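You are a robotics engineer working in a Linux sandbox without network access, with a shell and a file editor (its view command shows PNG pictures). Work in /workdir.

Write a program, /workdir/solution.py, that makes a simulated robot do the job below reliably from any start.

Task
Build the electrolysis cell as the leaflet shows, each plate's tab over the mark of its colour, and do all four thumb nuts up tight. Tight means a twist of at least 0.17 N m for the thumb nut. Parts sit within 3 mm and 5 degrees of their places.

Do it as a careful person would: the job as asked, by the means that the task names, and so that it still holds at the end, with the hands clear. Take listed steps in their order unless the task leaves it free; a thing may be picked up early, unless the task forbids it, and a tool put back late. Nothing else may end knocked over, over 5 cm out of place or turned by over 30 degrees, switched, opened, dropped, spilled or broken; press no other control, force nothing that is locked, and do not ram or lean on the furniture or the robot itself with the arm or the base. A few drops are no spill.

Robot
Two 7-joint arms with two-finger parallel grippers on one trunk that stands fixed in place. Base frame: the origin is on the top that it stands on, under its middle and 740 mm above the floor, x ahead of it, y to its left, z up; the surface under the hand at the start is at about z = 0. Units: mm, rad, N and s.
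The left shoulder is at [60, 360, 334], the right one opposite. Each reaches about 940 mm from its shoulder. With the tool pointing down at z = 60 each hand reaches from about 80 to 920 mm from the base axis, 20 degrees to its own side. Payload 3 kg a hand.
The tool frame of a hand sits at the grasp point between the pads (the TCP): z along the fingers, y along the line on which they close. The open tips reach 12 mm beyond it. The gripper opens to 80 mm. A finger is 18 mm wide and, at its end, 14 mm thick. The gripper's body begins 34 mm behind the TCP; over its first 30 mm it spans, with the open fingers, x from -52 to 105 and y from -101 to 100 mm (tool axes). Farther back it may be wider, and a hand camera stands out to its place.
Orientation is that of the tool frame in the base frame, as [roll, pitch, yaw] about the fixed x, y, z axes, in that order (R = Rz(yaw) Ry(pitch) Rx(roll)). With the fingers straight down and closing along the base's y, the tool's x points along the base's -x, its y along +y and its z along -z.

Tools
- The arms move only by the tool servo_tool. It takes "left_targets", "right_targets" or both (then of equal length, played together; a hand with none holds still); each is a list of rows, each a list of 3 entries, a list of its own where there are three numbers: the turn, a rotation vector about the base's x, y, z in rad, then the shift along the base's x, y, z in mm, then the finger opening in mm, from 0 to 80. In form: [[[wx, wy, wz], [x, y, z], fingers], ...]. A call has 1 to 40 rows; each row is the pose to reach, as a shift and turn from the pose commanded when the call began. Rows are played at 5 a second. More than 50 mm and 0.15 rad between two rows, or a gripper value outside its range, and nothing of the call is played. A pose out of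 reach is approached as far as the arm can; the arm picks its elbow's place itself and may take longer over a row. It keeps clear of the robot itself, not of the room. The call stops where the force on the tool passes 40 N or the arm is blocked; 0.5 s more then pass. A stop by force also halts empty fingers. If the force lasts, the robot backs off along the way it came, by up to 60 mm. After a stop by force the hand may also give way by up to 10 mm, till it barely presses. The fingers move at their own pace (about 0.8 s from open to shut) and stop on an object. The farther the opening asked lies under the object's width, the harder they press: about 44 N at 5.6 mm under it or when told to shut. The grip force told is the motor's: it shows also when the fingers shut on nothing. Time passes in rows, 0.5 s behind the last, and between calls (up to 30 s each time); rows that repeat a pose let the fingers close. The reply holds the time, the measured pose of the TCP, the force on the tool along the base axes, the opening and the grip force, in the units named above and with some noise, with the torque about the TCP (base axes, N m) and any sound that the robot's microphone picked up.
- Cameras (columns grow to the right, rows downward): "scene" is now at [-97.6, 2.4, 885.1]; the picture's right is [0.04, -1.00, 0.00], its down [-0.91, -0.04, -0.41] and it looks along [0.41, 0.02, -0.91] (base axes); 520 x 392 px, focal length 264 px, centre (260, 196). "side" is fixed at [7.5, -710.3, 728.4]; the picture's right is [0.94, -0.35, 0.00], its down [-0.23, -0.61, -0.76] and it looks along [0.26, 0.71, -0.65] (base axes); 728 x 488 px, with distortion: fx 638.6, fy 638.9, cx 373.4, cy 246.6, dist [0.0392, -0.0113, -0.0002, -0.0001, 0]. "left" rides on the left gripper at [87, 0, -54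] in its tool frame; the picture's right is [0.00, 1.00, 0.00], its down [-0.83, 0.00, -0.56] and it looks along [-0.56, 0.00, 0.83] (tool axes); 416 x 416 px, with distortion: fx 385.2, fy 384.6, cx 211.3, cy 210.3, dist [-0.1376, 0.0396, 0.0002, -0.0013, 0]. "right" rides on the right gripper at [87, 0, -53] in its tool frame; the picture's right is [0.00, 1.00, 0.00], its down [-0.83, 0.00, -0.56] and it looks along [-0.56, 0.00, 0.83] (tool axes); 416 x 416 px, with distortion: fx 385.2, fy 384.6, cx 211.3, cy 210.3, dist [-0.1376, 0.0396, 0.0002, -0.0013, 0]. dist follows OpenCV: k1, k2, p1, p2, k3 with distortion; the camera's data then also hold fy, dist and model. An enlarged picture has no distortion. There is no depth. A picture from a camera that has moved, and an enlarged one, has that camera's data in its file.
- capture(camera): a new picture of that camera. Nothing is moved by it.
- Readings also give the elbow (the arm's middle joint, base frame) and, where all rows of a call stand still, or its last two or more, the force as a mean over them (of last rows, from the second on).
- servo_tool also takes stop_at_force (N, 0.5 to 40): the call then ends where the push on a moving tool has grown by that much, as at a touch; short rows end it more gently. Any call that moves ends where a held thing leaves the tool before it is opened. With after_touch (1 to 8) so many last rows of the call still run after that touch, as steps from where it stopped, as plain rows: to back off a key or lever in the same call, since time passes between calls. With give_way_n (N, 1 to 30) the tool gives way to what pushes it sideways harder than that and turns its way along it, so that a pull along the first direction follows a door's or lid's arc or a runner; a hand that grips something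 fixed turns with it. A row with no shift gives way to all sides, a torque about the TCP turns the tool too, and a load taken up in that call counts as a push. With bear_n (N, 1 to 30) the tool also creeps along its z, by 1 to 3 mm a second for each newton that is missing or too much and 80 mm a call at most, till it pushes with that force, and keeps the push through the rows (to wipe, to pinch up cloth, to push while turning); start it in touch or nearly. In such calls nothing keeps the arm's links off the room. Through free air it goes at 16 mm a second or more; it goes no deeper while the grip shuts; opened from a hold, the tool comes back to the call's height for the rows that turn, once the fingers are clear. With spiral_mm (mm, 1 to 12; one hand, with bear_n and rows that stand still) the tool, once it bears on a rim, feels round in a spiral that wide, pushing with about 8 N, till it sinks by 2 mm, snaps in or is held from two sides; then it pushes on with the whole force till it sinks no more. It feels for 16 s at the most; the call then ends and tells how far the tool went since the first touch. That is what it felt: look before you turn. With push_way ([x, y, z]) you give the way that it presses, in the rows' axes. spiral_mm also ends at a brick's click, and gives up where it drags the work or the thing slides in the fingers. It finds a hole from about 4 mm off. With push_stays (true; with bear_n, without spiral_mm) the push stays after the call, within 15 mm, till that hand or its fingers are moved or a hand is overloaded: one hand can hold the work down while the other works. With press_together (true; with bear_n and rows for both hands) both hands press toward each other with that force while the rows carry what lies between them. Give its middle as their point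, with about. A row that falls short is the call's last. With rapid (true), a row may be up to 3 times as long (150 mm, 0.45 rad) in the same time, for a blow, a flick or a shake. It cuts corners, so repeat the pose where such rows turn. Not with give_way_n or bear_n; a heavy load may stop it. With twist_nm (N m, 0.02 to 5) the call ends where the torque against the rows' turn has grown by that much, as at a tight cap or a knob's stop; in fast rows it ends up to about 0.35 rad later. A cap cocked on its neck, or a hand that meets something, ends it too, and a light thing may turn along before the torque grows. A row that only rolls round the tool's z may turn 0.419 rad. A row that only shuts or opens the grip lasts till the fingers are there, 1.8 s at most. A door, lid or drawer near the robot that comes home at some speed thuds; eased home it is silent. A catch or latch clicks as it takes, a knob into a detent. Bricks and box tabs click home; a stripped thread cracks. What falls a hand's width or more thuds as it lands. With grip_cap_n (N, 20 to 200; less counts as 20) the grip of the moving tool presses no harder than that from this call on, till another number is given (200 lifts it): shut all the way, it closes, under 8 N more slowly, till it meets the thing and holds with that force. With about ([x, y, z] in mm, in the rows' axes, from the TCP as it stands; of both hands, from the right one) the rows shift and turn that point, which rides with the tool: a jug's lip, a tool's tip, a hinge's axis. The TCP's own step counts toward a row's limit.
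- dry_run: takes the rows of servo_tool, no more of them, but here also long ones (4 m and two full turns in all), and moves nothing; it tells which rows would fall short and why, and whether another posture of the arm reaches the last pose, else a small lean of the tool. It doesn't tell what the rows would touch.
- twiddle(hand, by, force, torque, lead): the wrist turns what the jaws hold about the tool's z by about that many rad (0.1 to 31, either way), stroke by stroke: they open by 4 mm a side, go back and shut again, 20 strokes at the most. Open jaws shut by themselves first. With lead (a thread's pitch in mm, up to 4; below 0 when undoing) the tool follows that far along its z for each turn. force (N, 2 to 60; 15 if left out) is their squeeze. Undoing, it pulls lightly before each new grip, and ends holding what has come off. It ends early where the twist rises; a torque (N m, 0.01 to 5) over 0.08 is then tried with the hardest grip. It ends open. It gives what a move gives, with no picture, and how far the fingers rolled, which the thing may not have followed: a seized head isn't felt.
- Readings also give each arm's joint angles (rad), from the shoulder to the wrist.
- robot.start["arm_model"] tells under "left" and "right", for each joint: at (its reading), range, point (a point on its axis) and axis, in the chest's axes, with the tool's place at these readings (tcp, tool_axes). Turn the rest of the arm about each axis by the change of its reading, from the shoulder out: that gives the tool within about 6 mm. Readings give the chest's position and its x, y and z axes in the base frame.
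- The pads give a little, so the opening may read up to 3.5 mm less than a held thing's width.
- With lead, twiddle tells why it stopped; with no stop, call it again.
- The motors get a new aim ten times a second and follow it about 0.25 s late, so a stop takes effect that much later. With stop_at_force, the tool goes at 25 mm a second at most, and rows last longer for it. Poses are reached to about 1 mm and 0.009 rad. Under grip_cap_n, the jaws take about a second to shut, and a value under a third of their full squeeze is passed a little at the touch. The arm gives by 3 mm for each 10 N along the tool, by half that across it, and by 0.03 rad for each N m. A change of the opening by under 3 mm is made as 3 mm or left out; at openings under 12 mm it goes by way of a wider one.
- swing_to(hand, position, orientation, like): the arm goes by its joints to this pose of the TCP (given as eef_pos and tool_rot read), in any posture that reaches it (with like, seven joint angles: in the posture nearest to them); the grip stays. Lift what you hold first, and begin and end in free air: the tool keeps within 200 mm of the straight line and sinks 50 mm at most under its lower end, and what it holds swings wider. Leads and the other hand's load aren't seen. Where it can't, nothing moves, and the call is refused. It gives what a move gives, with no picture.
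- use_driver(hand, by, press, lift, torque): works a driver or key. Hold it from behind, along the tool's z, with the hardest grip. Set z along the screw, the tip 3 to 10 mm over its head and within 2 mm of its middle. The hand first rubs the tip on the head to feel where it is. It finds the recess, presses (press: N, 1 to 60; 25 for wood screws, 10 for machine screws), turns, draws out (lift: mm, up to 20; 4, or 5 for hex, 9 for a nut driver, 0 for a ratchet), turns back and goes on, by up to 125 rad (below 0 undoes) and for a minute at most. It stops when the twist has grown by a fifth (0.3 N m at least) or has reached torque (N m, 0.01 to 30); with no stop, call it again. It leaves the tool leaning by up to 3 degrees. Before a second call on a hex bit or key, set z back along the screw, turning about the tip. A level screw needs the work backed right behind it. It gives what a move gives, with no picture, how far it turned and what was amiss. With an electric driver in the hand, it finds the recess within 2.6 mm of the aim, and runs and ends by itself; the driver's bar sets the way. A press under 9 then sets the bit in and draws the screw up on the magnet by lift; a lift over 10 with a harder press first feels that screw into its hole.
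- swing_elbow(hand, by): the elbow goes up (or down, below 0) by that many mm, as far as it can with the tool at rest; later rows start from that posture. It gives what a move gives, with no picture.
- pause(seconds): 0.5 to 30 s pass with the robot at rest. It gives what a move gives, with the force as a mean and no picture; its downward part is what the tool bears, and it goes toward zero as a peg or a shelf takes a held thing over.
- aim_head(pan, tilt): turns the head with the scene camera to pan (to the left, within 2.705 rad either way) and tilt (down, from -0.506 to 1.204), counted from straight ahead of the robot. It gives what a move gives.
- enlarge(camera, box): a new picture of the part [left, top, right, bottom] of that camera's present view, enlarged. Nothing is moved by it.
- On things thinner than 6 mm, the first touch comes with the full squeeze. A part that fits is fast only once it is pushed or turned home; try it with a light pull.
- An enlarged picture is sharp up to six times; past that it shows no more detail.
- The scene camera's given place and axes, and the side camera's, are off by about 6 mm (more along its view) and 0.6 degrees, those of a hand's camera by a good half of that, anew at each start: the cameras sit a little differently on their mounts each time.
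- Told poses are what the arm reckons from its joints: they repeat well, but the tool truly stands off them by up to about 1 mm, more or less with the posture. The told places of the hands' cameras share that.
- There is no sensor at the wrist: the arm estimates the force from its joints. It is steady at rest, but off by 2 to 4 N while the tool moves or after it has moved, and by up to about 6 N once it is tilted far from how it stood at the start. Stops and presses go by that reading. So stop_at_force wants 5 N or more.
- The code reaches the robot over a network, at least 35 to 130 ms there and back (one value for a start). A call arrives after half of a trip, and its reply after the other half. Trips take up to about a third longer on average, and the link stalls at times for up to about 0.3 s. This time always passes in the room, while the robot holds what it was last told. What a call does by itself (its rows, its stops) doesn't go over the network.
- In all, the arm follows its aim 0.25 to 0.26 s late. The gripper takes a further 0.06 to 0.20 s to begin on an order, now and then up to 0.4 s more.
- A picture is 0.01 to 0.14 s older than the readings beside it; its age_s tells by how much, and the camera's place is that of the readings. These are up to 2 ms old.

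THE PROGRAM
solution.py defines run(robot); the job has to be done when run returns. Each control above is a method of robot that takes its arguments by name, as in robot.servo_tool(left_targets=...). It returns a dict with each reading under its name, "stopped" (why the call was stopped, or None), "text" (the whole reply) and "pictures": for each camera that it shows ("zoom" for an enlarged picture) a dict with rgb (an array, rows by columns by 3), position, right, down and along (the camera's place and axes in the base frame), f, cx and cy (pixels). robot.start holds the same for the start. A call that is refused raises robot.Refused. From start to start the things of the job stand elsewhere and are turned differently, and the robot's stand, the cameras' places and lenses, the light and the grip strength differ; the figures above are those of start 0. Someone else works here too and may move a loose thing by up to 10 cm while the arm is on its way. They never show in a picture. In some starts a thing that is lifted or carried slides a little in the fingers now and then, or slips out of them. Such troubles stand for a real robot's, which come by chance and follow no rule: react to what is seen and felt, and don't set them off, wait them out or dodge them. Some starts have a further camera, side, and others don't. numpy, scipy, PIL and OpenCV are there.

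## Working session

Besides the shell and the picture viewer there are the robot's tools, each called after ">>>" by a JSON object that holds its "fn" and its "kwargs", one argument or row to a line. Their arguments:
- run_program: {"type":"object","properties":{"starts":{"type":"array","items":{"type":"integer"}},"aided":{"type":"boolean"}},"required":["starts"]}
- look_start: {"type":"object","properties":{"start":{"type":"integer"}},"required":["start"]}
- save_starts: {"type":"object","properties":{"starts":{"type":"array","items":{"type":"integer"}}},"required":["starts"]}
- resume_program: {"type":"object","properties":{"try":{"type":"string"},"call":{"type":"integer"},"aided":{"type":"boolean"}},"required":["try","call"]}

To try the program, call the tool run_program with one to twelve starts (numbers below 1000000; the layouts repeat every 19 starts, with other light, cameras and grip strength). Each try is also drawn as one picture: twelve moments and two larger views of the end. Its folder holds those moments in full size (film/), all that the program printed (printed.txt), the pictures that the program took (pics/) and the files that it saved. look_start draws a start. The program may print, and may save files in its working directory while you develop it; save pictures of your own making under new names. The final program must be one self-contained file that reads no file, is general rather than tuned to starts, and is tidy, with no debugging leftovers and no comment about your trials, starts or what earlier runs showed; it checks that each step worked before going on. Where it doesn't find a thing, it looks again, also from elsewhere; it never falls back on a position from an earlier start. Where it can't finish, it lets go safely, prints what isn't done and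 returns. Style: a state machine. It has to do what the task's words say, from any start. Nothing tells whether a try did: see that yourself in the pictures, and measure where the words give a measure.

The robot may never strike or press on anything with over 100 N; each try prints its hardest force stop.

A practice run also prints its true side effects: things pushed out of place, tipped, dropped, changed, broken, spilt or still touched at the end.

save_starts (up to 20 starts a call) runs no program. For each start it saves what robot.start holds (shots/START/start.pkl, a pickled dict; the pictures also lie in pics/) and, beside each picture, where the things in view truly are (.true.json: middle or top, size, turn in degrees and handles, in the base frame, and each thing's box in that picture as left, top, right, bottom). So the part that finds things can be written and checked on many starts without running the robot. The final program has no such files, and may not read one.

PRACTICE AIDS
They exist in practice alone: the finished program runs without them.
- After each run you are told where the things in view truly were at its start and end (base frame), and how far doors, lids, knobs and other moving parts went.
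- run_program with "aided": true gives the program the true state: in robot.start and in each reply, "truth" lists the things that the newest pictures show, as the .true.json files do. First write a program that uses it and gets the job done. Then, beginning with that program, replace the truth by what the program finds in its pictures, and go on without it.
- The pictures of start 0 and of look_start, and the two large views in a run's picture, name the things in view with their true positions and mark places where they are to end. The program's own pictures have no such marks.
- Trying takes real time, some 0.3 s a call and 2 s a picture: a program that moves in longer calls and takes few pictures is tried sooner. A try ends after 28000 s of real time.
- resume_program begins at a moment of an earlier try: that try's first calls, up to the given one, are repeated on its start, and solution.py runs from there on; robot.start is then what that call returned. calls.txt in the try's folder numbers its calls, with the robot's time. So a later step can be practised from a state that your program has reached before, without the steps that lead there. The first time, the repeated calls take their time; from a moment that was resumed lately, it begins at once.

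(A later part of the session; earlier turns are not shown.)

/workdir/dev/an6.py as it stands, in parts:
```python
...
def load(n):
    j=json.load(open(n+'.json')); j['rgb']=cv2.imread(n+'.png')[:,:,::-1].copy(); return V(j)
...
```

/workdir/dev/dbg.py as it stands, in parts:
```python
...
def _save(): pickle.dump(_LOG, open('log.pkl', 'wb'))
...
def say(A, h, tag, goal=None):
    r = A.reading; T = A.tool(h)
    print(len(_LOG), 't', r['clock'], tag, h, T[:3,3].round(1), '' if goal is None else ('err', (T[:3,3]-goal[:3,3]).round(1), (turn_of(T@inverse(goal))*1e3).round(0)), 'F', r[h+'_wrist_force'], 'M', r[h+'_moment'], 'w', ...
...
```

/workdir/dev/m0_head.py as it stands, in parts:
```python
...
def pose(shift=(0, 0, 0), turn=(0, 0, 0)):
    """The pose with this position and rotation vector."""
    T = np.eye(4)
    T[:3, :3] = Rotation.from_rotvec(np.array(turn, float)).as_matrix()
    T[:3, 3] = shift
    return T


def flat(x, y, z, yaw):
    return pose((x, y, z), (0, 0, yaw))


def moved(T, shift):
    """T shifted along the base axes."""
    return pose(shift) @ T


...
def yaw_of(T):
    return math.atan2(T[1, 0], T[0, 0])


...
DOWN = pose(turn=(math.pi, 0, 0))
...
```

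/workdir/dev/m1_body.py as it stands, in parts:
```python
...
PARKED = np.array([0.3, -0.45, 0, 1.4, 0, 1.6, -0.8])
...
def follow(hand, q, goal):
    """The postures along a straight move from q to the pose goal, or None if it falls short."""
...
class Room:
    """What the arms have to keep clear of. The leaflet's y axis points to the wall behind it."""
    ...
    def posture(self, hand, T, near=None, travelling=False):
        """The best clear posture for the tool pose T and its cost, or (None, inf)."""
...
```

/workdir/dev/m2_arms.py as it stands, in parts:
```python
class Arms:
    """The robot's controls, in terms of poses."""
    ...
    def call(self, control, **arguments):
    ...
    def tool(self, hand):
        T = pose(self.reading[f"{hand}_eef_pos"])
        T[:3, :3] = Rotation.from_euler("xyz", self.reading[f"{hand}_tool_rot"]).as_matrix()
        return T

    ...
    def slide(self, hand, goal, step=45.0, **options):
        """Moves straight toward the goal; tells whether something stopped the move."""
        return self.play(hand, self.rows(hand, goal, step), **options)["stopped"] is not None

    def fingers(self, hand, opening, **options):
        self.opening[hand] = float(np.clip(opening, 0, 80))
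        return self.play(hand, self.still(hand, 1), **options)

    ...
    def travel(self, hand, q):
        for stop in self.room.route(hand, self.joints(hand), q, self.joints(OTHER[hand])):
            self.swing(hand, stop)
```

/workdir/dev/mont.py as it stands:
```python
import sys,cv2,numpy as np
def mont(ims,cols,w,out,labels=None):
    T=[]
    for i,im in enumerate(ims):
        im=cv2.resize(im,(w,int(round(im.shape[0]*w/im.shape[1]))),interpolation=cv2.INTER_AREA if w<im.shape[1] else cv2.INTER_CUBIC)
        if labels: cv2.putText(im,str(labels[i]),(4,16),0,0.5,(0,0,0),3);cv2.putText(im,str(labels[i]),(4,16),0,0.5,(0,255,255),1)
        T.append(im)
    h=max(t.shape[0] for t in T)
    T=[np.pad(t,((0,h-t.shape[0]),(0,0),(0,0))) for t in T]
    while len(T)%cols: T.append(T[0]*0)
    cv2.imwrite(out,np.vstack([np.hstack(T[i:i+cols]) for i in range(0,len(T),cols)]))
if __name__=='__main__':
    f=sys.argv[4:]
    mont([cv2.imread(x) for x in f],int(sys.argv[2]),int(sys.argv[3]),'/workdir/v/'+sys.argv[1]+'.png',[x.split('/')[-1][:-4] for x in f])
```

>>> {"fn": "run_program", "kwargs": {
  "starts": [0]
}}

```text
start 0: the program crashed; ended at 97 s after 95 calls; force stops 1, the hardest at 40 N; side effects: none; picture: runs/009_start0/film.png
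truly, at the start (base frame, mm): cell base middle [238.0, 20.0, 40.0], turned 27.0 degrees; cell gasket middle [261.0, 337.0, 20.0], turned -95.0 degrees; anode plate middle [373.0, 211.0, 20.0], turned -86.0 degrees; membrane frame middle [345.0, 342.0, 20.0], turned -100.0 degrees; cathode plate middle [274.0, 203.0, 20.0], turned -99.0 degrees; cell gasket middle [459.0, 220.0, 14.0], turned -96.0 degrees; top cell block middle [141.0, -165.0, 9.0], turned 157.0 degrees; clamp bar middle [423.0, -236.0, 17.0], turned -85.0 degrees; clamp bar middle [388.0, -291.0, 18.0], turned -89.0 degrees; thumb nut middle [289.0, -126.0, 8.0], turned -18.0 degrees; thumb nut middle [592.0, -280.0, 8.0], turned 4.0 degrees; thumb nut middle [468.0, -192.0, 12.0], turned 135.0 degrees; thumb nut middle [415.0, -329.0, 12.0], turned 168.0 degrees; leaflet middle [634.0, -1.0, 133.0], turned -89.0 degrees
truly, at the end (base frame, mm): cell base middle [238.0, 20.0, 40.0], turned 27.0 degrees; cell gasket middle [238.0, 20.0, 32.0], turned 26.0 degrees; anode plate middle [242.0, 13.0, 55.0], turned 26.0 degrees; membrane frame middle [243.0, 5.0, 52.0], turned 27.0 degrees; cathode plate middle [244.0, 4.0, 55.0], turned 27.0 degrees; cell gasket middle [459.0, 220.0, 14.0], turned -96.0 degrees; top cell block middle [141.0, -165.0, 9.0], turned 157.0 degrees; clamp bar middle [423.0, -236.0, 17.0], turned -85.0 degrees; clamp bar middle [388.0, -291.0, 18.0], turned -89.0 degrees; thumb nut middle [289.0, -126.0, 8.0], turned -18.0 degrees; thumb nut middle [592.0, -280.0, 8.0], turned 4.0 degrees; thumb nut middle [468.0, -192.0, 12.0], turned 135.0 degrees; thumb nut middle [415.0, -329.0, 12.0], turned 168.0 degrees; leaflet middle [634.0, -1.0, 133.0], turned -89.0 degrees
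, -0.4, 1.1] M [-0.02, 0.13, 0.02] w 76.3 0.0  []
79 t 84.8 shut right [273.8 202.5  27.3] ('err', array([ 0.2, -0.4, -0.2]), array([-1., -6., -0.])) F [-0.1, -0.3, 1.1] M [0.01, 0.13, 0.02] w 55.8 17.3  []
82 t 87.0 lifted right [274.1 202.5 137.2]  F [0.6, 0.8, -1.6] M [-0.17, 0.08, -0.13] w 55.8 17.7  []
85 t 91.9 hi right [237.6  20.1 149.6] ('err', array([-0.3,  0. , -0.4]), array([1., 3., 2.])) F [0.8, 1.6, -0.8] M [-0.14, 0.19, 0.2] w 55.8 17.6  []
87 t 93.4 lo right [238.2  20.8  76.9] ('err', array([0.2, 0.7, 1.9]), array([-3., -2., -7.])) F [-0.3, 1.9, 1.7] M [-0.17, -0.11, -0.02] w 55.8 17.8 stopped in row 2 (right hand): the force on the tool passed its limit at 40 N (the readings are from after the stop); the commanded pose is now the measured one ['stops so far: 1, the hardest at 40 N', 'stopped in row 2 (right hand): the force on the tool passed its limit at 40 N (the readings are from after the stop); the commanded pose is now the measured one']
89 t 94.5 placed right [238.2  20.5  76.9] ('err', array([ 0.2,  0.4, 23.4]), array([-5., -2., -9.])) F [-0.1, 0.2, 1.6] M [-0.16, 0.04, -0.05] w 55.8 17.9 stopped in row 2 (right hand): the force on the tool changed by as much as was asked; the commanded pose now lies on the row's line, as far along as the tool got ['stops so far: 1, the hardest at 40 N', "stopped in row 2 (right hand): the force on the tool changed by as much as was asked; the commanded pose now lies on the row's line, as far along as the tool got"]
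91 t 95.7 open right [238.3  20.5  76.8] ('err', array([ 0.4,  0.4, 23.3]), array([-5., -2., -9.])) F [0.1, 0.8, 0.7] M [-0.18, 0.07, -0.04] w 65.8 0.0  ['stops so far: 1, the hardest at 40 N']
sheet 4 inf None [ 1.11024959  0.26327067  0.0183477   2.6428564  -0.02045936  0.23555537
 -2.45493289]
Traceback (most recent call last):
  File "solution.py", line 405, in run
    up = moved(G,(0,0,110)); qa = follow(h,q1,up)[-1]
                                  ~~~~~~^^^^^^^^^
  File "solution.py", line 171, in follow
    start = link_frames(q)[0, 7]
            ~~~~~~~~~~~^^^
  File "solution.py", line 125, in link_frames
    q = np.atleast_2d(q) * JOINT_SIGN + JOINT_ZERO
        ~~~~~~~~~~~~~~~~~^~~~~~~~~~~~
TypeError: unsupported operand type(s) for *: 'NoneType' and 'float'
```

```bash
cd /workdir; cut -c1-260 runs/009_start0/printed.txt; ls runs/009_start0/pics/*.png | xargs -n1 basename | tr '\n' ' '
```

```text
sheet 0 1.7550298037848617 [ 1.19292358  0.98792066  0.09988998  1.35002978  0.04494657  0.83460017
 -0.26674497] [ 1.11111101  0.26998679  0.01748307  2.64150159 -0.02043784  0.23018996
 -2.45493289]
7 t 11.3 pre right [264.7 337.2  51.5] ('err', array([0.2, 0.1, 1.2]), array([ 2., -2., -2.])) F [-0.1, 1.0, 0.8] M [-0.17, 0.1, 0.0] w 76.0 0.0  []
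8 t 13.0 at right [261.4 337.3  24.6] ('err', array([-0.2, -0. , -0.9]), array([ 2., -2.,  7.])) F [0.6, -0.3, 1.3] M [0.08, 0.13, 0.2] w 76.0 0.1  []
9 t 15.2 shut right [261.7 337.2  24.4] ('err', array([ 0.1, -0.1, -1.1]), array([ 2., -2.,  7.])) F [0.3, -0.4, 1.9] M [0.06, 0.12, 0.2] w 52.2 17.2  []
12 t 17.7 lifted right [261.2 337.2 135.7]  F [0.2, 1.7, 1.3] M [-0.23, 0.18, -0.06] w 52.2 17.0  []
15 t 22.6 hi right [238.1  20.2 149.6] ('err', array([ 0.2,  0.1, -0.4]), array([-1.,  5.,  5.])) F [0.6, 0.6, 0.7] M [-0.04, 0.3, -0.03] w 52.2 16.8  []
18 t 23.9 lo right [238.   20.2  75.9] ('err', array([0.1, 0.1, 0.9]), array([ 2., -1., -4.])) F [0.1, -0.5, -0.3] M [0.17, 0.04, 0.04] w 52.2 17.2  []
20 t 26.2 placed right [238.   19.8  54.2] ('err', array([ 0.1, -0.3, -0.3]), array([1., 1., 3.])) F [1.4, 1.2, 1.9] M [-0.08, 0.14, -0.05] w 54.8 22.4 stopped in row 5 (right hand): the force on the tool changed by as much as was asked; the commanded pose now
22 t 27.2 open right [238.   19.8  54.1] ('err', array([ 0.1, -0.3, -0.4]), array([1., 1., 3.])) F [1.0, 0.7, 1.6] M [-0.08, 0.14, -0.04] w 65.7 0.1  []
sheet 1 0.00023367342988990015 [ 1.07284846  0.76549115 -0.0029521   1.77554481  0.00361964  0.60056192
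 -0.57385906] [ 1.1130855   0.28682353  0.01550306  2.63795476 -0.02038184  0.21689062
 -2.45493289]
31 t 35.6 pre right [373.9 211.6  53.2] ('err', array([1.1, 0.1, 0.7]), array([-3.,  1.,  1.])) F [0.6, 0.9, 1.1] M [-0.19, 0.08, 0.13] w 75.8 0.0  []
32 t 37.2 at right [372.8 211.8  27.2] ('err', array([ 0. ,  0.3, -0.3]), array([-3.,  1., -1.])) F [0.5, 1.2, 0.9] M [0.0, 0.25, 0.15] w 75.8 0.0  []
33 t 39.3 shut right [372.8 211.7  27.2] ('err', array([ 0. ,  0.2, -0.3]), array([-3.,  1., -1.])) F [0.6, 1.3, 0.8] M [0.0, 0.25, 0.15] w 55.6 21.5  []
36 t 41.7 lifted right [373.3 210.7 136.2]  F [-0.4, 1.5, -1.6] M [0.2, -0.02, -0.06] w 55.5 21.3  []
39 t 46.0 hi right [237.9  19.8 149.6] ('err', array([-0. , -0.3, -0.4]), array([-3.,  6.,  3.])) F [-0.2, 2.6, 0.0] M [-0.19, 0.08, 0.09] w 55.5 21.3  []
41 t 47.2 lo right [237.4  21.2  75.6] ('err', array([-0.5,  1.1,  0.6]), array([ 8., -4.,  5.])) F [1.1, 0.3, -0.1] M [0.05, 0.08, 0.05] w 55.5 21.3  []
43 t 48.8 placed right [238.6  20.7  68. ] ('err', array([ 0.7,  0.6, 18.5]), array([ 7., -2.,  5.])) F [-0.6, -0.2, 1.2] M [0.0, -0.05, -0.02] w 55.5 21.0 stopped in row 4 (right hand): the force on the tool changed by as much as was asked; the commanded pose
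45 t 49.9 open right [238.5  20.8  68. ] ('err', array([ 0.6,  0.7, 18.5]), array([ 2., -3., -2.])) F [-0.4, 0.1, -0.1] M [0.13, -0.08, -0.02] w 65.5 0.0  []
sheet 2 0.000840187067303036 [ 1.16720828  1.08451612  0.02844472  1.15654494 -0.03208027  0.90094929
 -0.18996644] [ 1.1130855   0.28682353  0.01550306  2.63795476 -0.02038184  0.21689062
 -2.45493289]
54 t 58.4 pre right [344.2 343.6  53.8] ('err', array([-0.3,  0.9,  0.8]), array([-0., -2.,  2.])) F [0.6, 0.9, 1.4] M [-0.23, -0.03, 0.14] w 75.5 0.0  []
55 t 60.1 at right [344.  342.4  27.6] ('err', array([-0.5, -0.3, -0.4]), array([-0., -2., -5.])) F [0.5, 0.7, 0.1] M [0.06, 0.08, 0.22] w 75.5 0.0  []
56 t 62.1 shut right [343.9 342.4  27.6] ('err', array([-0.6, -0.3, -0.4]), array([-0., -2., -5.])) F [0.4, 0.7, 0.1] M [0.06, 0.09, 0.22] w 55.5 17.0  []
59 t 64.3 lifted right [344.5 342.3 138. ]  F [0.9, 0.5, -1.0] M [0.0, 0.15, -0.05] w 55.4 16.7  []
62 t 69.2 hi right [238.1  20.  149.8] ('err', array([ 0.2, -0.1, -0.2]), array([1., 6., 3.])) F [0.1, 1.1, 0.4] M [-0.13, 0.31, -0.09] w 55.4 16.9  []
64 t 70.3 lo right [237.9  20.3  75.4] ('err', array([-0. ,  0.2,  0.4]), array([3., 2., 5.])) F [-0.8, 1.8, 1.6] M [-0.11, -0.04, 0.08] w 55.5 16.6  []
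66 t 71.5 placed right [237.8  20.   74.3] ('err', array([-0.1, -0.1, 24.8]), array([ 1., -2.,  3.])) F [0.2, 0.0, 0.9] M [0.03, 0.11, -0.05] w 55.5 16.2 stopped in row 2 (right hand): the force on the tool changed by as much as was asked; the commanded pose n
68 t 72.7 open right [237.8  20.1  74.5] ('err', array([-0.1,  0. , 25. ]), array([ 1., -2.,  3.])) F [0.2, 0.0, 1.1] M [0.02, 0.11, -0.05] w 66.5 0.1  []
sheet 3 0.000415193136044615 [ 1.19347773  0.65995908  0.0138494   1.98614586 -0.0178548   0.49560085
 -0.18996644] [ 1.11152566  0.27334894  0.01706704  2.64081046 -0.02042689  0.22751695
 -2.45493289]
77 t 81.1 pre right [274.2 203.4  52.6] ('err', array([0.6, 0.5, 0.1]), array([1., 4., 0.])) F [0.5, 1.9, 2.5] M [-0.13, 0.0, -0.17] w 76.3 0.1  []
78 t 82.8 at right [273.8 202.5  27.5] ('err', array([ 0.2, -0.4,  0. ]), array([-1., -6., -0.])) F [-0.3, -0.4, 1.1] M [-0.02, 0.13, 0.02] w 76.3 0.0  []
79 t 84.8 shut right [273.8 202.5  27.3] ('err', array([ 0.2, -0.4, -0.2]), array([-1., -6., -0.])) F [-0.1, -0.3, 1.1] M [0.01, 0.13, 0.02] w 55.8 17.3  []
82 t 87.0 lifted right [274.1 202.5 137.2]  F [0.6, 0.8, -1.6] M [-0.17, 0.08, -0.13] w 55.8 17.7  []
85 t 91.9 hi right [237.6  20.1 149.6] ('err', array([-0.3,  0. , -0.4]), array([1., 3., 2.])) F [0.8, 1.6, -0.8] M [-0.14, 0.19, 0.2] w 55.8 17.6  []
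87 t 93.4 lo right [238.2  20.8  76.9] ('err', array([0.2, 0.7, 1.9]), array([-3., -2., -7.])) F [-0.3, 1.9, 1.7] M [-0.17, -0.11, -0.02] w 55.8 17.8 stopped in row 2 (right hand): the force on the tool passed its limit at 40 N (the readings are from after the
89 t 94.5 placed right [238.2  20.5  76.9] ('err', array([ 0.2,  0.4, 23.4]), array([-5., -2., -9.])) F [-0.1, 0.2, 1.6] M [-0.16, 0.04, -0.05] w 55.8 17.9 stopped in row 2 (right hand): the force on the tool changed by as much as was asked; the commanded pose
91 t 95.7 open right [238.3  20.5  76.8] ('err', array([ 0.4,  0.4, 23.3]), array([-5., -2., -9.])) F [0.1, 0.8, 0.7] M [-0.18, 0.07, -0.04] w 65.8 0.0  ['stops so far: 1, the hardest at 40 N']
sheet 4 inf None [ 1.11024959  0.26327067  0.0183477   2.6428564  -0.02045936  0.23555537
 -2.45493289]
Traceback (most recent call last):
  File "solution.py", line 405, in run
    up = moved(G,(0,0,110)); qa = follow(h,q1,up)[-1]
                                  ~~~~~~^^^^^^^^^
  File "solution.py", line 171, in follow
    start = link_frames(q)[0, 7]
            ~~~~~~~~~~~^^^
  File "solution.py", line 125, in link_frames
    q = np.atleast_2d(q) * JOINT_SIGN + JOINT_ZERO
        ~~~~~~~~~~~~~~~~~^~~~~~~~~~~~
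TypeError: unsupported operand type(s) for *: 'NoneType' and 'float'
000_left.png 000_right.png 000_scene.png 000_side.png 007_right.png 012_right.png 015_right.png 019_right.png 020_zoom.png 022_right.png 024_right.png 027_right.png 029_right.png 030_zoom.png 035_right.png 040_right.png 043_right.png 047_right.png 049_right.png 051_right.png 053_right.png 056_right.png 057_zoom.png 062_right.png 067_right.png 070_right.png 074_right.png 076_right.png 078_right.png 080_right.png 083_right.png 084_zoom.png 089_right.png 094_right.png 097_right.png 101_right.png 103_right.png 105_right.png 107_right.png 110_right.png 111_zoom.png 
```

```bash
cd /workdir; P=runs/009_start0/pics; python3 dev/mont.py a 4 416 $P/0{07,12,15,22,24,27,29}_right.png $P/020_zoom.png $P/0{35,40,43,47,49,51,53,56}_right.png
```

```text
(no output)
```

View /workdir/v/a.png

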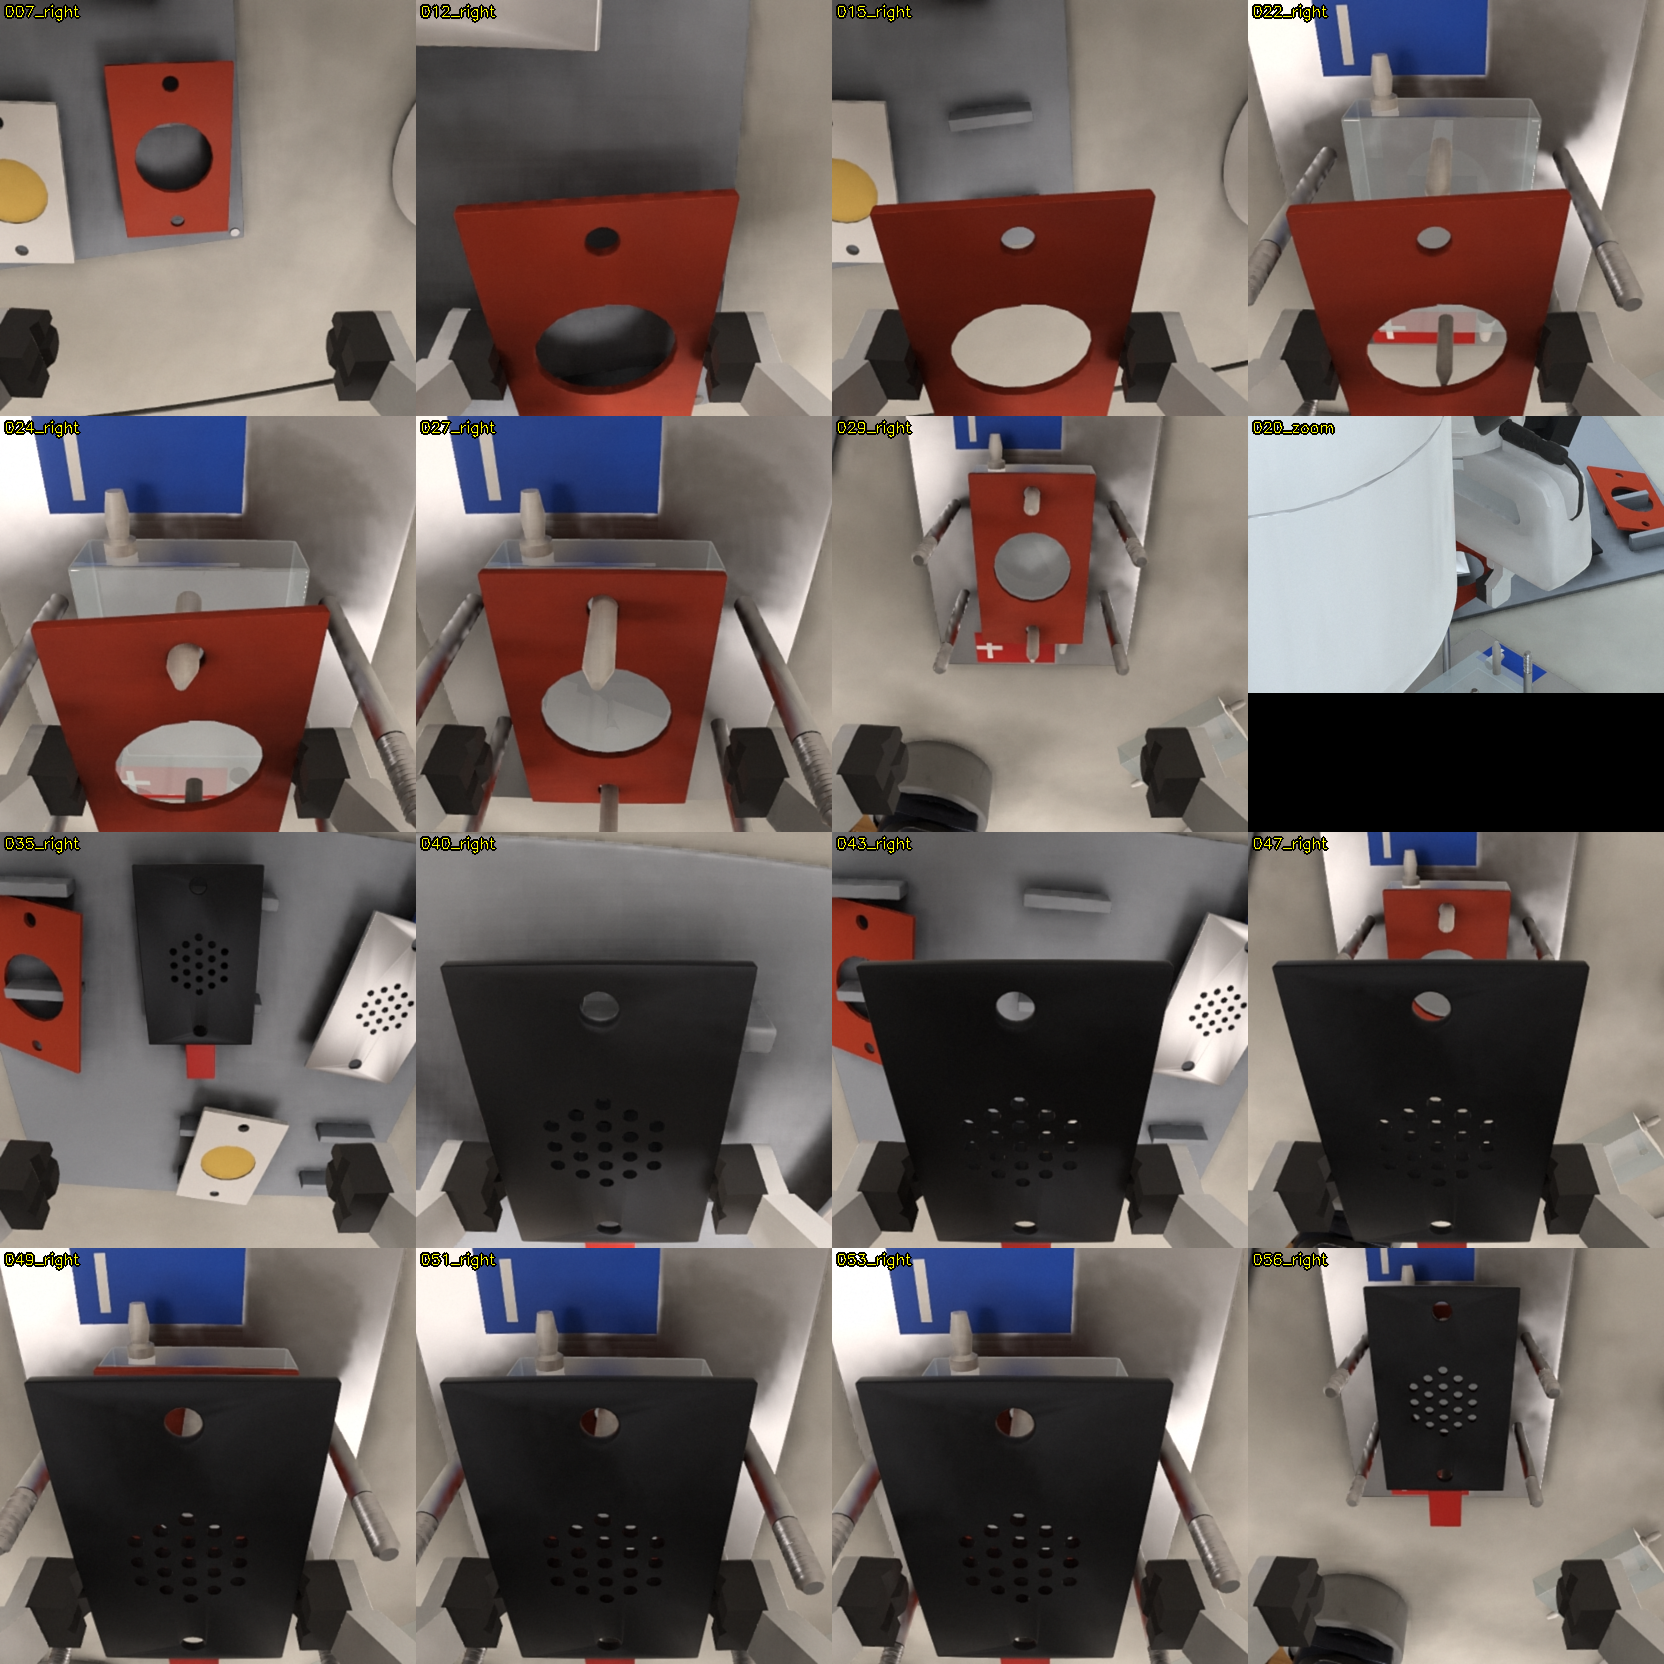

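```bash
cd /workdir/dev; cat > e5.py <<'EOF'
def run(robot):
    room = Room(); A = Arms(robot, room)
    room.leaflet = flat(634,-1,133,math.radians(-89)); cell = room.cell = flat(237.95,20.1,0,.4612)
    def move_part(h, S, Gs, Ps, opening, touch=False, cap=20, release=66):
        opts = []
        for G in Gs:
            for P in Ps(G):
                q1,c1 = room.posture(h, S@G); q2,c2 = room.posture(h, P)
                opts.append((c1+c2, S@G, P, q1, q2))
        c,G,P,q1,q2 = min(opts, key=lambda o:o[0]); print('part',c,np.round(q1,2),np.round(q2,2))
        up = moved(G,(0,0,110)); qa = follow(h,q1,up)[-1]
        A.travel(h, qa); A.fingers(h, opening); A.slide(h, up); A.call('capture', camera=h)
        pre = G @ pose((0,0,-25 if not touch else -7))
        A.slide(h, G @ pose((0,0,-35))); A.slide(h, pre, step=10, stop_at_force=8)
        A.slide(h, G@pose((0,0,3 if touch else 0)), step=2 if touch else 10, stop_at_force=5 if touch else 8); say(A,h,'at',G)
        A.fingers(h, 0, grip_cap_n=cap); say(A,h,'shut',G)
        A.call('capture', camera=h)
        A.slide(h, moved(A.tool(h),(0,0,30)), step=15); A.slide(h, up); say(A,h,'lifted'); A.call('capture', camera=h)
        hi = P.copy(); hi[2,3] = 160
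        A.travel(h, follow(h,q2,hi)[-1]); A.slide(h, hi)
        lo = P.copy(); lo[2,3] = max(78, P[2,3]+22)
        A.slide(h, lo); A.slide(h, lo); say(A,h,'lo',lo); A.call('capture', camera=h)
        A.slide(h, P, step=4, stop_at_force=6); say(A,h,'placed',P); A.call('capture', camera=h)
        A.fingers(h, release); say(A,h,'open',P)
        A.slide(h, hi); A.call('capture', camera=h)
    try:
        A.slide('left', moved(A.tool('left'), (-100,60,40)))
        A.travel('left', PARKED)
        sheets = [(flat(260.85,337.4,19.5,-1.6563),30,3,-.12), (flat(372.8,211.5,19.5,-1.5)@pose((12,0,0)),33,3,0), (flat(344.5,342.7,20,-1.7512),36,4,0), (flat(273.6,202.9,19.5,-1.7315)@pose((-12,0,0)),40,3,0)]
        h = 'right'
        for n,(S,z,t,roll) in enumerate(sheets):
            Gs = [pose(turn=(roll,0,0)) @ flat(0,0,6 if roll else 8,flip) @ DOWN for flip in (0,math.pi)]
            Ps = lambda G: [cell @ flat(0,0,max(49.5, z+13.5)+(5 if roll else 0),yaw_of(G)+f) @ DOWN for f in ((0,) if n in (1,3) else (0, math.pi))]
            move_part(h,S,Gs,Ps,76)
        print('CHECKPOINT', len(_LOG))
        S = flat(458.95,219.72,4,-1.6845)
        move_part(h,S,[flat(-12,0,12,flip)@DOWN for flip in (0,math.pi)], lambda G:[cell@flat(0,0,0,f)@flat(-12,0,57,yaw_of(G))@DOWN for f in (0,math.pi)],72,touch=True)
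        print('CHECKPOINT', len(_LOG))
        S = flat(141,-165,9,math.radians(157))
        move_part(h,S,[flat(0,0,7,flip)@DOWN for flip in (0,math.pi)], lambda G:[cell@flat(0,0,61,yaw_of(G)+f)@DOWN for f in (0,math.pi)],76,cap=30)
        print('CHECKPOINT', len(_LOG))
    finally:
        _save()
EOF
cat m0_head.py m1_body.py m2_arms.py dbg.py e5.py > ../solution.py; python3 - <<'EOF'
import json
for s in range(19):
    T=json.load(open(f'/workdir/shots/{s}/pics/000_scene.true.json'))['things']
    print(s,[(t['name'].split()[-1 if 'cell' in t['name'] else 0][:4],t['tilt'],t['foot_top_z'][0]) for t in T if t['tilt']>1 or ('cell' not in t['name'] or 'gasket' in t['name']) and t['size'][1]==56 and t['foot_top_z'][0]<17])
EOF
```

```text
0 [('gask', 17, 4.0), ('clam', 10, 4.0)]
1 [('gask', 21, 4.0), ('clam', 10, 4.0)]
2 [('memb', 0, 4.0), ('gask', 17, 4.0)]
3 [('gask', 28, 4.0), ('memb', 0, 4.0), ('gask', 14, 4.0)]
4 [('gask', 21, 4.0), ('memb', 0, 4.0), ('cath', 27, 4.0), ('clam', 8, 4.0)]
5 [('thum', 19, -3.0)]
6 []
7 [('clam', 10, 4.0)]
8 [('memb', 18, 4.0), ('gask', 13, 4.0)]
9 [('memb', 0, 4.0)]
10 [('clam', 9, 4.0)]
11 [('gask', 24, 4.0), ('memb', 0, 4.0), ('gask', 17, 4.0)]
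12 [('clam', 10, 4.0)]
13 [('memb', 24, 4.0)]
14 [('gask', 23, 4.0), ('memb', 0, 4.0), ('gask', 17, 4.0), ('clam', 11, 4.0)]
15 [('gask', 22, 4.0), ('memb', 17, 4.0), ('thum', 48, -3.0)]
16 [('gask', 18, 4.0), ('memb', 0, 4.0)]
17 []
18 [('gask', 17, 4.0)]
```

>>> {"fn": "run_program", "kwargs": {
  "starts": [0]
}}

```text
start 0: the program crashed; ended at 134 s after 112 calls; force stops 0; side effects: none; picture: runs/010_start0/film.png
truly, at the start (base frame, mm): cell base middle [238.0, 20.0, 40.0], turned 27.0 degrees; cell gasket middle [261.0, 337.0, 20.0], turned -95.0 degrees; anode plate middle [373.0, 211.0, 20.0], turned -86.0 degrees; membrane frame middle [345.0, 342.0, 20.0], turned -100.0 degrees; cathode plate middle [274.0, 203.0, 20.0], turned -99.0 degrees; cell gasket middle [459.0, 220.0, 14.0], turned -96.0 degrees; top cell block middle [141.0, -165.0, 9.0], turned 157.0 degrees; clamp bar middle [423.0, -236.0, 17.0], turned -85.0 degrees; clamp bar middle [388.0, -291.0, 18.0], turned -89.0 degrees; thumb nut middle [289.0, -126.0, 8.0], turned -18.0 degrees; thumb nut middle [592.0, -280.0, 8.0], turned 4.0 degrees; thumb nut middle [468.0, -192.0, 12.0], turned 135.0 degrees; thumb nut middle [415.0, -329.0, 12.0], turned 168.0 degrees; leaflet middle [634.0, -1.0, 133.0], turned -89.0 degrees
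truly, at the end (base frame, mm): cell base middle [238.0, 20.0, 40.0], turned 27.0 degrees; cell gasket middle [238.0, 19.0, 32.0], turned 27.0 degrees; anode plate middle [228.0, 15.0, 35.0], turned 27.0 degrees; membrane frame middle [238.0, 19.0, 38.0], turned 26.0 degrees; cathode plate middle [249.0, 24.0, 42.0], turned 26.0 degrees; cell gasket middle [460.0, 220.0, 14.0], turned -96.0 degrees; top cell block middle [141.0, -165.0, 9.0], turned 157.0 degrees; clamp bar middle [423.0, -236.0, 17.0], turned -85.0 degrees; clamp bar middle [388.0, -291.0, 18.0], turned -89.0 degrees; thumb nut middle [289.0, -126.0, 8.0], turned -18.0 degrees; thumb nut middle [592.0, -280.0, 8.0], turned 4.0 degrees; thumb nut middle [468.0, -192.0, 12.0], turned 135.0 degrees; thumb nut middle [415.0, -329.0, 12.0], turned 168.0 degrees; leaflet middle [634.0, -1.0, 133.0], turned -89.0 degrees
02  1.44  0.03  0.74 -0.5 ] [ 1.12  0.28  0.    2.61 -0.    0.25  0.65]
97 t 118.8 at right [460.5 231.1  16.9] ('err', array([ 0.2, -0.5,  0.9]), array([5., 1., 1.])) F [-0.5, 1.3, 0.8] M [-0.3, 0.02, -0.14] w 71.8 0.0 stopped in row 5 (right hand): the force on the tool changed by as much as was asked; the commanded pose now lies on the row's line, as far along as the tool got ["stopped in row 5 (right hand): the force on the tool changed by as much as was asked; the commanded pose now lies on the row's line, as far along as the tool got"]
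98 t 120.6 shut right [466.1 230.8  17.2] ('err', array([ 5.8, -0.8,  1.2]), array([ 7., -0., -1.])) F [12.8, 4.1, 0.0] M [-0.14, 0.13, -0.06] w 60.4 17.3  []
101 t 123.4 lifted right [460.2 231.6 126.6]  F [1.4, 1.4, 1.2] M [-0.13, 0.25, -0.09] w 20.8 0.0  []
106 t 128.9 lo right [248.5  25.2  78.9] ('err', array([-0.2, -0.2, -0.1]), array([ 2.,  1., -1.])) F [1.0, 1.6, 1.1] M [-0.14, 0.01, 0.03] w 0.0 29.8  []
108 t 130.9 placed right [249.5  25.3  57. ] ('err', array([ 0.8, -0.1,  0. ]), array([-5., -4., -2.])) F [1.2, 1.2, 0.6] M [-0.19, 0.07, 0.13] w 0.0 29.7  []
110 t 132.4 open right [249.3  25.2  57.1] ('err', array([ 0.6, -0.2,  0.1]), array([-5., -4., -2.])) F [0.9, 1.2, 0.4] M [-0.2, 0.05, 0.13] w 65.7 0.1  []
CHECKPOINT 112
part 3.492056290719655 [ 0.17  0.35  0.54  2.92 -2.    0.2  -3.18] [ 1.11  0.25  0.02  2.65 -0.02  0.25 -2.45]
Traceback (most recent call last):
  File "solution.py", line 427, in run
    move_part(h,S,[flat(0,0,7,flip)@DOWN for flip in (0,math.pi)], lambda G:[cell@flat(0,0,61,yaw_of(G)+f)@DOWN for f in (0,math.pi)],76,cap=30)
    ~~~~~~~~~^^^^^^^^^^^^^^^^^^^^^^^^^^^^^^^^^^^^^^^^^^^^^^^^^^^^^^^^^^^^^^^^^^^^^^^^^^^^^^^^^^^^^^^^^^^^^^^^^^^^^^^^^^^^^^^^^^^^^^^^^^^^^^^^^^^
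  File "solution.py", line 399, in move_part
    A.travel(h, qa); A.fingers(h, opening); A.slide(h, up); A.call('capture', camera=h)
    ~~~~~~~~^^^^^^^
  File "solution.py", line 363, in travel
    for stop in self.room.route(hand, self.joints(hand), q, self.joints(OTHER[hand])):
                ~~~~~~~~~~~~~~~^^^^^^^^^^^^^^^^^^^^^^^^^^^^^^^^^^^^^^^^^^^^^^^^^^^^^^
  File "solution.py", line 304, in route
    raise Trouble(f"the {hand} arm has no clear way")
<run_path>.Trouble: the right arm has no clear way
```

```bash
cd /workdir; cut -c1-230 runs/010_start0/printed.txt | sed 's/array//g'; ls runs/010_start0/pics/*.png | xargs -n1 basename | tr '\n' ' '
```

```text
part 1.7550298037848617 [ 1.19  0.99  0.1   1.35  0.04  0.83 -0.27] [ 1.11  0.27  0.02  2.64 -0.02  0.23 -2.45]
9 t 13.9 at right [261.7 337.8  26.3] ('err', ([0.1, 0.5, 0.8]), ([ 2., -2.,  0.])) F [0.6, 1.0, 0.7] M [0.02, 0.02, -0.09] w 76.0 0.0  []
10 t 16.2 shut right [261.7 337.7  26.2] ('err', ([0.1, 0.4, 0.7]), ([ 2., -2.,  0.])) F [0.5, 0.3, 1.4] M [0.06, 0.03, -0.08] w 51.9 18.5  []
13 t 19.0 lifted right [262.  337.6 135.3]  F [-0.4, -0.1, 0.9] M [-0.01, 0.08, -0.16] w 51.9 18.6  []
18 t 25.7 lo right [237.2  20.1  78. ] ('err', ([-0.8,  0. ,  0. ]), ([-4., -2., -0.])) F [1.4, 1.3, 1.3] M [-0.08, 0.14, -0.09] w 51.9 18.7  []
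20 t 28.2 placed right [238.   19.9  54.6] ('err', ([ 0.1, -0.2,  0.1]), ([-4.,  4., -0.])) F [-2.0, 2.2, 0.1] M [-0.14, -0.13, 0.01] w 54.6 23.0  []
22 t 29.4 open right [238.1  19.9  54.6] ('err', ([ 0.2, -0.2,  0.1]), ([-4.,  4., -0.])) F [-1.5, 1.5, 0.4] M [-0.14, -0.13, -0.03] w 65.5 0.0  []
part 0.0003115959663834017 [ 1.05  0.74  0.01  1.82 -0.01  0.58 -0.57] [ 1.11  0.29  0.02  2.64 -0.02  0.22 -2.45]
31 t 40.0 at right [373.7 199.6  27.5] ('err', ([0.1, 0.1, 0. ]), ([-0.,  1., -4.])) F [0.3, 1.6, 0.7] M [0.05, 0.17, 0.32] w 75.6 0.1  []
32 t 42.1 shut right [373.7 199.7  27.6] ('err', ([0.1, 0.2, 0.1]), ([-0.,  1., -4.])) F [0.2, 1.5, 0.8] M [0.04, 0.17, 0.32] w 55.6 16.6  []
35 t 44.3 lifted right [372.6 199.8 137.6]  F [-0.2, 0.8, -0.1] M [-0.11, 0.01, 0.16] w 55.6 17.2  []
40 t 51.1 lo right [238.5  20.3  77.8] ('err', ([ 0.6,  0.2, -0.2]), ([ 2., -3., -2.])) F [-0.2, 1.7, -0.2] M [-0.06, -0.04, 0.0] w 0.0 34.4  []
42 t 53.5 placed right [237.7  19.8  49.9] ('err', ([-0.2, -0.3,  0.4]), ([ 2., -3., -2.])) F [-1.5, 0.4, 1.7] M [-0.19, -0.21, 0.22] w 0.0 34.2  []
44 t 55.0 open right [237.7  19.8  50. ] ('err', ([-0.2, -0.3,  0.5]), ([ 2., -3., -2.])) F [-1.5, 0.4, 1.8] M [-0.18, -0.21, 0.22] w 65.7 0.1  []
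part 0.000840187067303036 [ 1.17  1.08  0.03  1.16 -0.03  0.9  -0.19] [ 1.11  0.29  0.02  2.64 -0.02  0.22 -2.45]
53 t 66.3 at right [344.7 342.7  29. ] ('err', ([0.2, 0. , 1. ]), ([1., 4., 4.])) F [0.8, 0.9, 1.0] M [-0.13, 0.2, 0.12] w 75.8 0.0  []
54 t 68.3 shut right [344.6 342.7  28.8] ('err', ([0.1, 0. , 0.8]), ([1., 4., 4.])) F [0.8, 0.9, 1.0] M [-0.12, 0.21, 0.12] w 55.2 21.5  []
57 t 70.8 lifted right [344.8 343.3 138.7]  F [-0.3, -0.1, 0.7] M [-0.04, -0.14, 0.0] w 55.2 21.7  []
62 t 77.5 lo right [237.4  20.2  78.4] ('err', ([-0.5,  0.1,  0.4]), ([3., 2., 3.])) F [-0.4, 2.3, 0.1] M [-0.11, 0.11, 0.08] w 55.2 21.2  []
64 t 79.9 placed right [238.3  20.   49.5] ('err', ([ 0.4, -0.1,  0. ]), ([-5.,  1., -4.])) F [-0.5, 0.2, 1.0] M [0.05, -0.06, 0.09] w 55.2 20.9  []
66 t 81.1 open right [238.3  20.   49.5] ('err', ([ 0.4, -0.1,  0. ]), ([-5.,  1., -4.])) F [-0.4, 0.0, 1.3] M [0.05, -0.08, 0.09] w 66.1 0.0  []
part 0.000322174881262053 [ 1.2   0.68  0.01  1.94 -0.01  0.52 -0.19] [ 1.11  0.27  0.02  2.64 -0.02  0.23 -2.45]
75 t 92.2 at right [275.4 214.9  27.4] ('err', ([-0.1,  0.2, -0.1]), ([3., 3., 1.])) F [1.3, 1.2, 0.4] M [-0.2, 0.21, 0.06] w 76.2 0.0  []
76 t 94.2 shut right [275.4 214.6  27.2] ('err', ([-0.1, -0.1, -0.3]), ([-5.,  2.,  0.])) F [0.4, 1.1, 1.0] M [-0.21, 0.12, 0.08] w 55.8 17.8  []
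79 t 96.6 lifted right [274.8 214.2 137.8]  F [-0.3, 1.9, -1.2] M [-0.11, 0.19, 0.19] w 55.8 18.1  []
84 t 103.4 lo right [238.4  20.4  77.8] ('err', ([ 0.5,  0.3, -0.2]), ([ 1.,  0., -2.])) F [0.7, 1.4, -0.2] M [-0.09, 0.0, 0.06] w 55.8 17.8  []
86 t 105.6 placed right [238.6  19.9  54.6] ('err', ([ 0.7, -0.2,  1.1]), ([ 2., -1., -4.])) F [4.0, 2.6, 0.2] M [0.06, -0.05, 0.21] w 55.8 17.6  []
88 t 107.1 open right [238.6  20.   54.5] ('err', ([ 0.7, -0.1,  1. ]), ([ 2., -1., -2.])) F [0.6, -0.4, -0.1] M [0.14, 0.03, 0.2] w 65.8 0.0  []
CHECKPOINT 90
part 2.0428519384801076 [ 1.    0.95 -0.02  1.44  0.03  0.74 -0.5 ] [ 1.12  0.28  0.    2.61 -0.    0.25  0.65]
97 t 118.8 at right [460.5 231.1  16.9] ('err', ([ 0.2, -0.5,  0.9]), ([5., 1., 1.])) F [-0.5, 1.3, 0.8] M [-0.3, 0.02, -0.14] w 71.8 0.0 stopped in row 5 (right hand): the force on the tool changed by as much as was ask
98 t 120.6 shut right [466.1 230.8  17.2] ('err', ([ 5.8, -0.8,  1.2]), ([ 7., -0., -1.])) F [12.8, 4.1, 0.0] M [-0.14, 0.13, -0.06] w 60.4 17.3  []
101 t 123.4 lifted right [460.2 231.6 126.6]  F [1.4, 1.4, 1.2] M [-0.13, 0.25, -0.09] w 20.8 0.0  []
106 t 128.9 lo right [248.5  25.2  78.9] ('err', ([-0.2, -0.2, -0.1]), ([ 2.,  1., -1.])) F [1.0, 1.6, 1.1] M [-0.14, 0.01, 0.03] w 0.0 29.8  []
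108 t 130.9 placed right [249.5  25.3  57. ] ('err', ([ 0.8, -0.1,  0. ]), ([-5., -4., -2.])) F [1.2, 1.2, 0.6] M [-0.19, 0.07, 0.13] w 0.0 29.7  []
110 t 132.4 open right [249.3  25.2  57.1] ('err', ([ 0.6, -0.2,  0.1]), ([-5., -4., -2.])) F [0.9, 1.2, 0.4] M [-0.2, 0.05, 0.13] w 65.7 0.1  []
CHECKPOINT 112
part 3.492056290719655 [ 0.17  0.35  0.54  2.92 -2.    0.2  -3.18] [ 1.11  0.25  0.02  2.65 -0.02  0.25 -2.45]
Traceback (most recent call last):
  File "solution.py", line 427, in run
    move_part(h,S,[flat(0,0,7,flip)@DOWN for flip in (0,math.pi)], lambda G:[cell@flat(0,0,61,yaw_of(G)+f)@DOWN for f in (0,math.pi)],76,cap=30)
    ~~~~~~~~~^^^^^^^^^^^^^^^^^^^^^^^^^^^^^^^^^^^^^^^^^^^^^^^^^^^^^^^^^^^^^^^^^^^^^^^^^^^^^^^^^^^^^^^^^^^^^^^^^^^^^^^^^^^^^^^^^^^^^^^^^^^^^^^^^^^
  File "solution.py", line 399, in move_part
    A.travel(h, qa); A.fingers(h, opening); A.slide(h, up); A.call('capture', camera=h)
    ~~~~~~~~^^^^^^^
  File "solution.py", line 363, in travel
    for stop in self.room.route(hand, self.joints(hand), q, self.joints(OTHER[hand])):
                ~~~~~~~~~~~~~~~^^^^^^^^^^^^^^^^^^^^^^^^^^^^^^^^^^^^^^^^^^^^^^^^^^^^^^
  File "solution.py", line 304, in route
    raise Trouble(f"the {hand} arm has no clear way")
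<run_path>.Trouble: the right arm has no clear way
000_left.png 000_right.png 000_scene.png 000_side.png 007_right.png 013_right.png 017_right.png 023_right.png 026_right.png 029_right.png 034_right.png 040_right.png 043_right.png 049_right.png 052_right.png 055_right.png 060_right.png 066_right.png 069_right.png 075_right.png 078_right.png 081_right.png 086_right.png 092_right.png 095_right.png 101_right.png 103_right.png 107_right.png 112_right.png 118_right.png 121_right.png 127_right.png 129_right.png 132_right.png 
```

```bash
cd /workdir; python3 - <<'EOF'
import pickle
L=pickle.load(open('runs/010_start0/log.pkl','rb'))
for i,(c,a,r) in enumerate(L):
    if 30<i<46 and 'right_eef_pos' in r: print(i+1,c,r['clock'],r['right_eef_pos'],r['right_gripper_width'],r['right_gripper_force'],r['stopped'],[l for l in r['text'].split('\n') if l and not l.startswith(('left_','right_','chest','head','clock','truth'))])
EOF
P=runs/010_start0/pics; python3 dev/mont.py a 4 416 $P/0{40,43,49,52,55}_right.png $P/1{07,12,18}_right.png
```

```text
32 servo_tool 42.1 [373.7, 199.7, 27.6] 55.6 16.6 None ["right joints allow a turn about the tool's z of: [3.142, -3.665]"]
34 servo_tool 43.2 [373.5, 199.2, 57.9] 55.6 17.1 None ["right joints allow a turn about the tool's z of: [3.142, -3.665]"]
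35 servo_tool 44.3 [372.6, 199.8, 137.6] 55.6 17.2 None ["right joints allow a turn about the tool's z of: [3.142, -3.665]"]
37 swing_to 48.3 [238.2, 20.5, 160.1] 39.4 0.1 stopped (right hand): the held thing left the tool; the commanded pose is now the measured one ['heard: thud', 'stopped (right hand): the held thing left the tool; the commanded pose is now the measured one']
38 servo_tool 49.1 [238.2, 20.4, 160.0] 17.2 0.0 None ["right joints allow a turn about the tool's z of: [4.538, -1.047]"]
39 servo_tool 50.3 [237.4, 19.4, 77.9] 0.0 33.5 None ["right joints allow a turn about the tool's z of: [5.236, -1.92]"]
40 servo_tool 51.1 [238.5, 20.3, 77.8] 0.0 34.4 None ["right joints allow a turn about the tool's z of: [5.236, -1.92]"]
42 servo_tool 53.5 [237.7, 19.8, 49.9] 0.0 34.2 None ["right joints allow a turn about the tool's z of: [5.411, -1.92]"]
44 servo_tool 55.0 [237.7, 19.8, 50.0] 65.7 0.1 None ["right joints allow a turn about the tool's z of: [5.411, -1.92]"]
45 servo_tool 56.2 [237.0, 19.6, 159.9] 65.7 0.0 None ["right joints allow a turn about the tool's z of: [4.538, -1.047]"]
```

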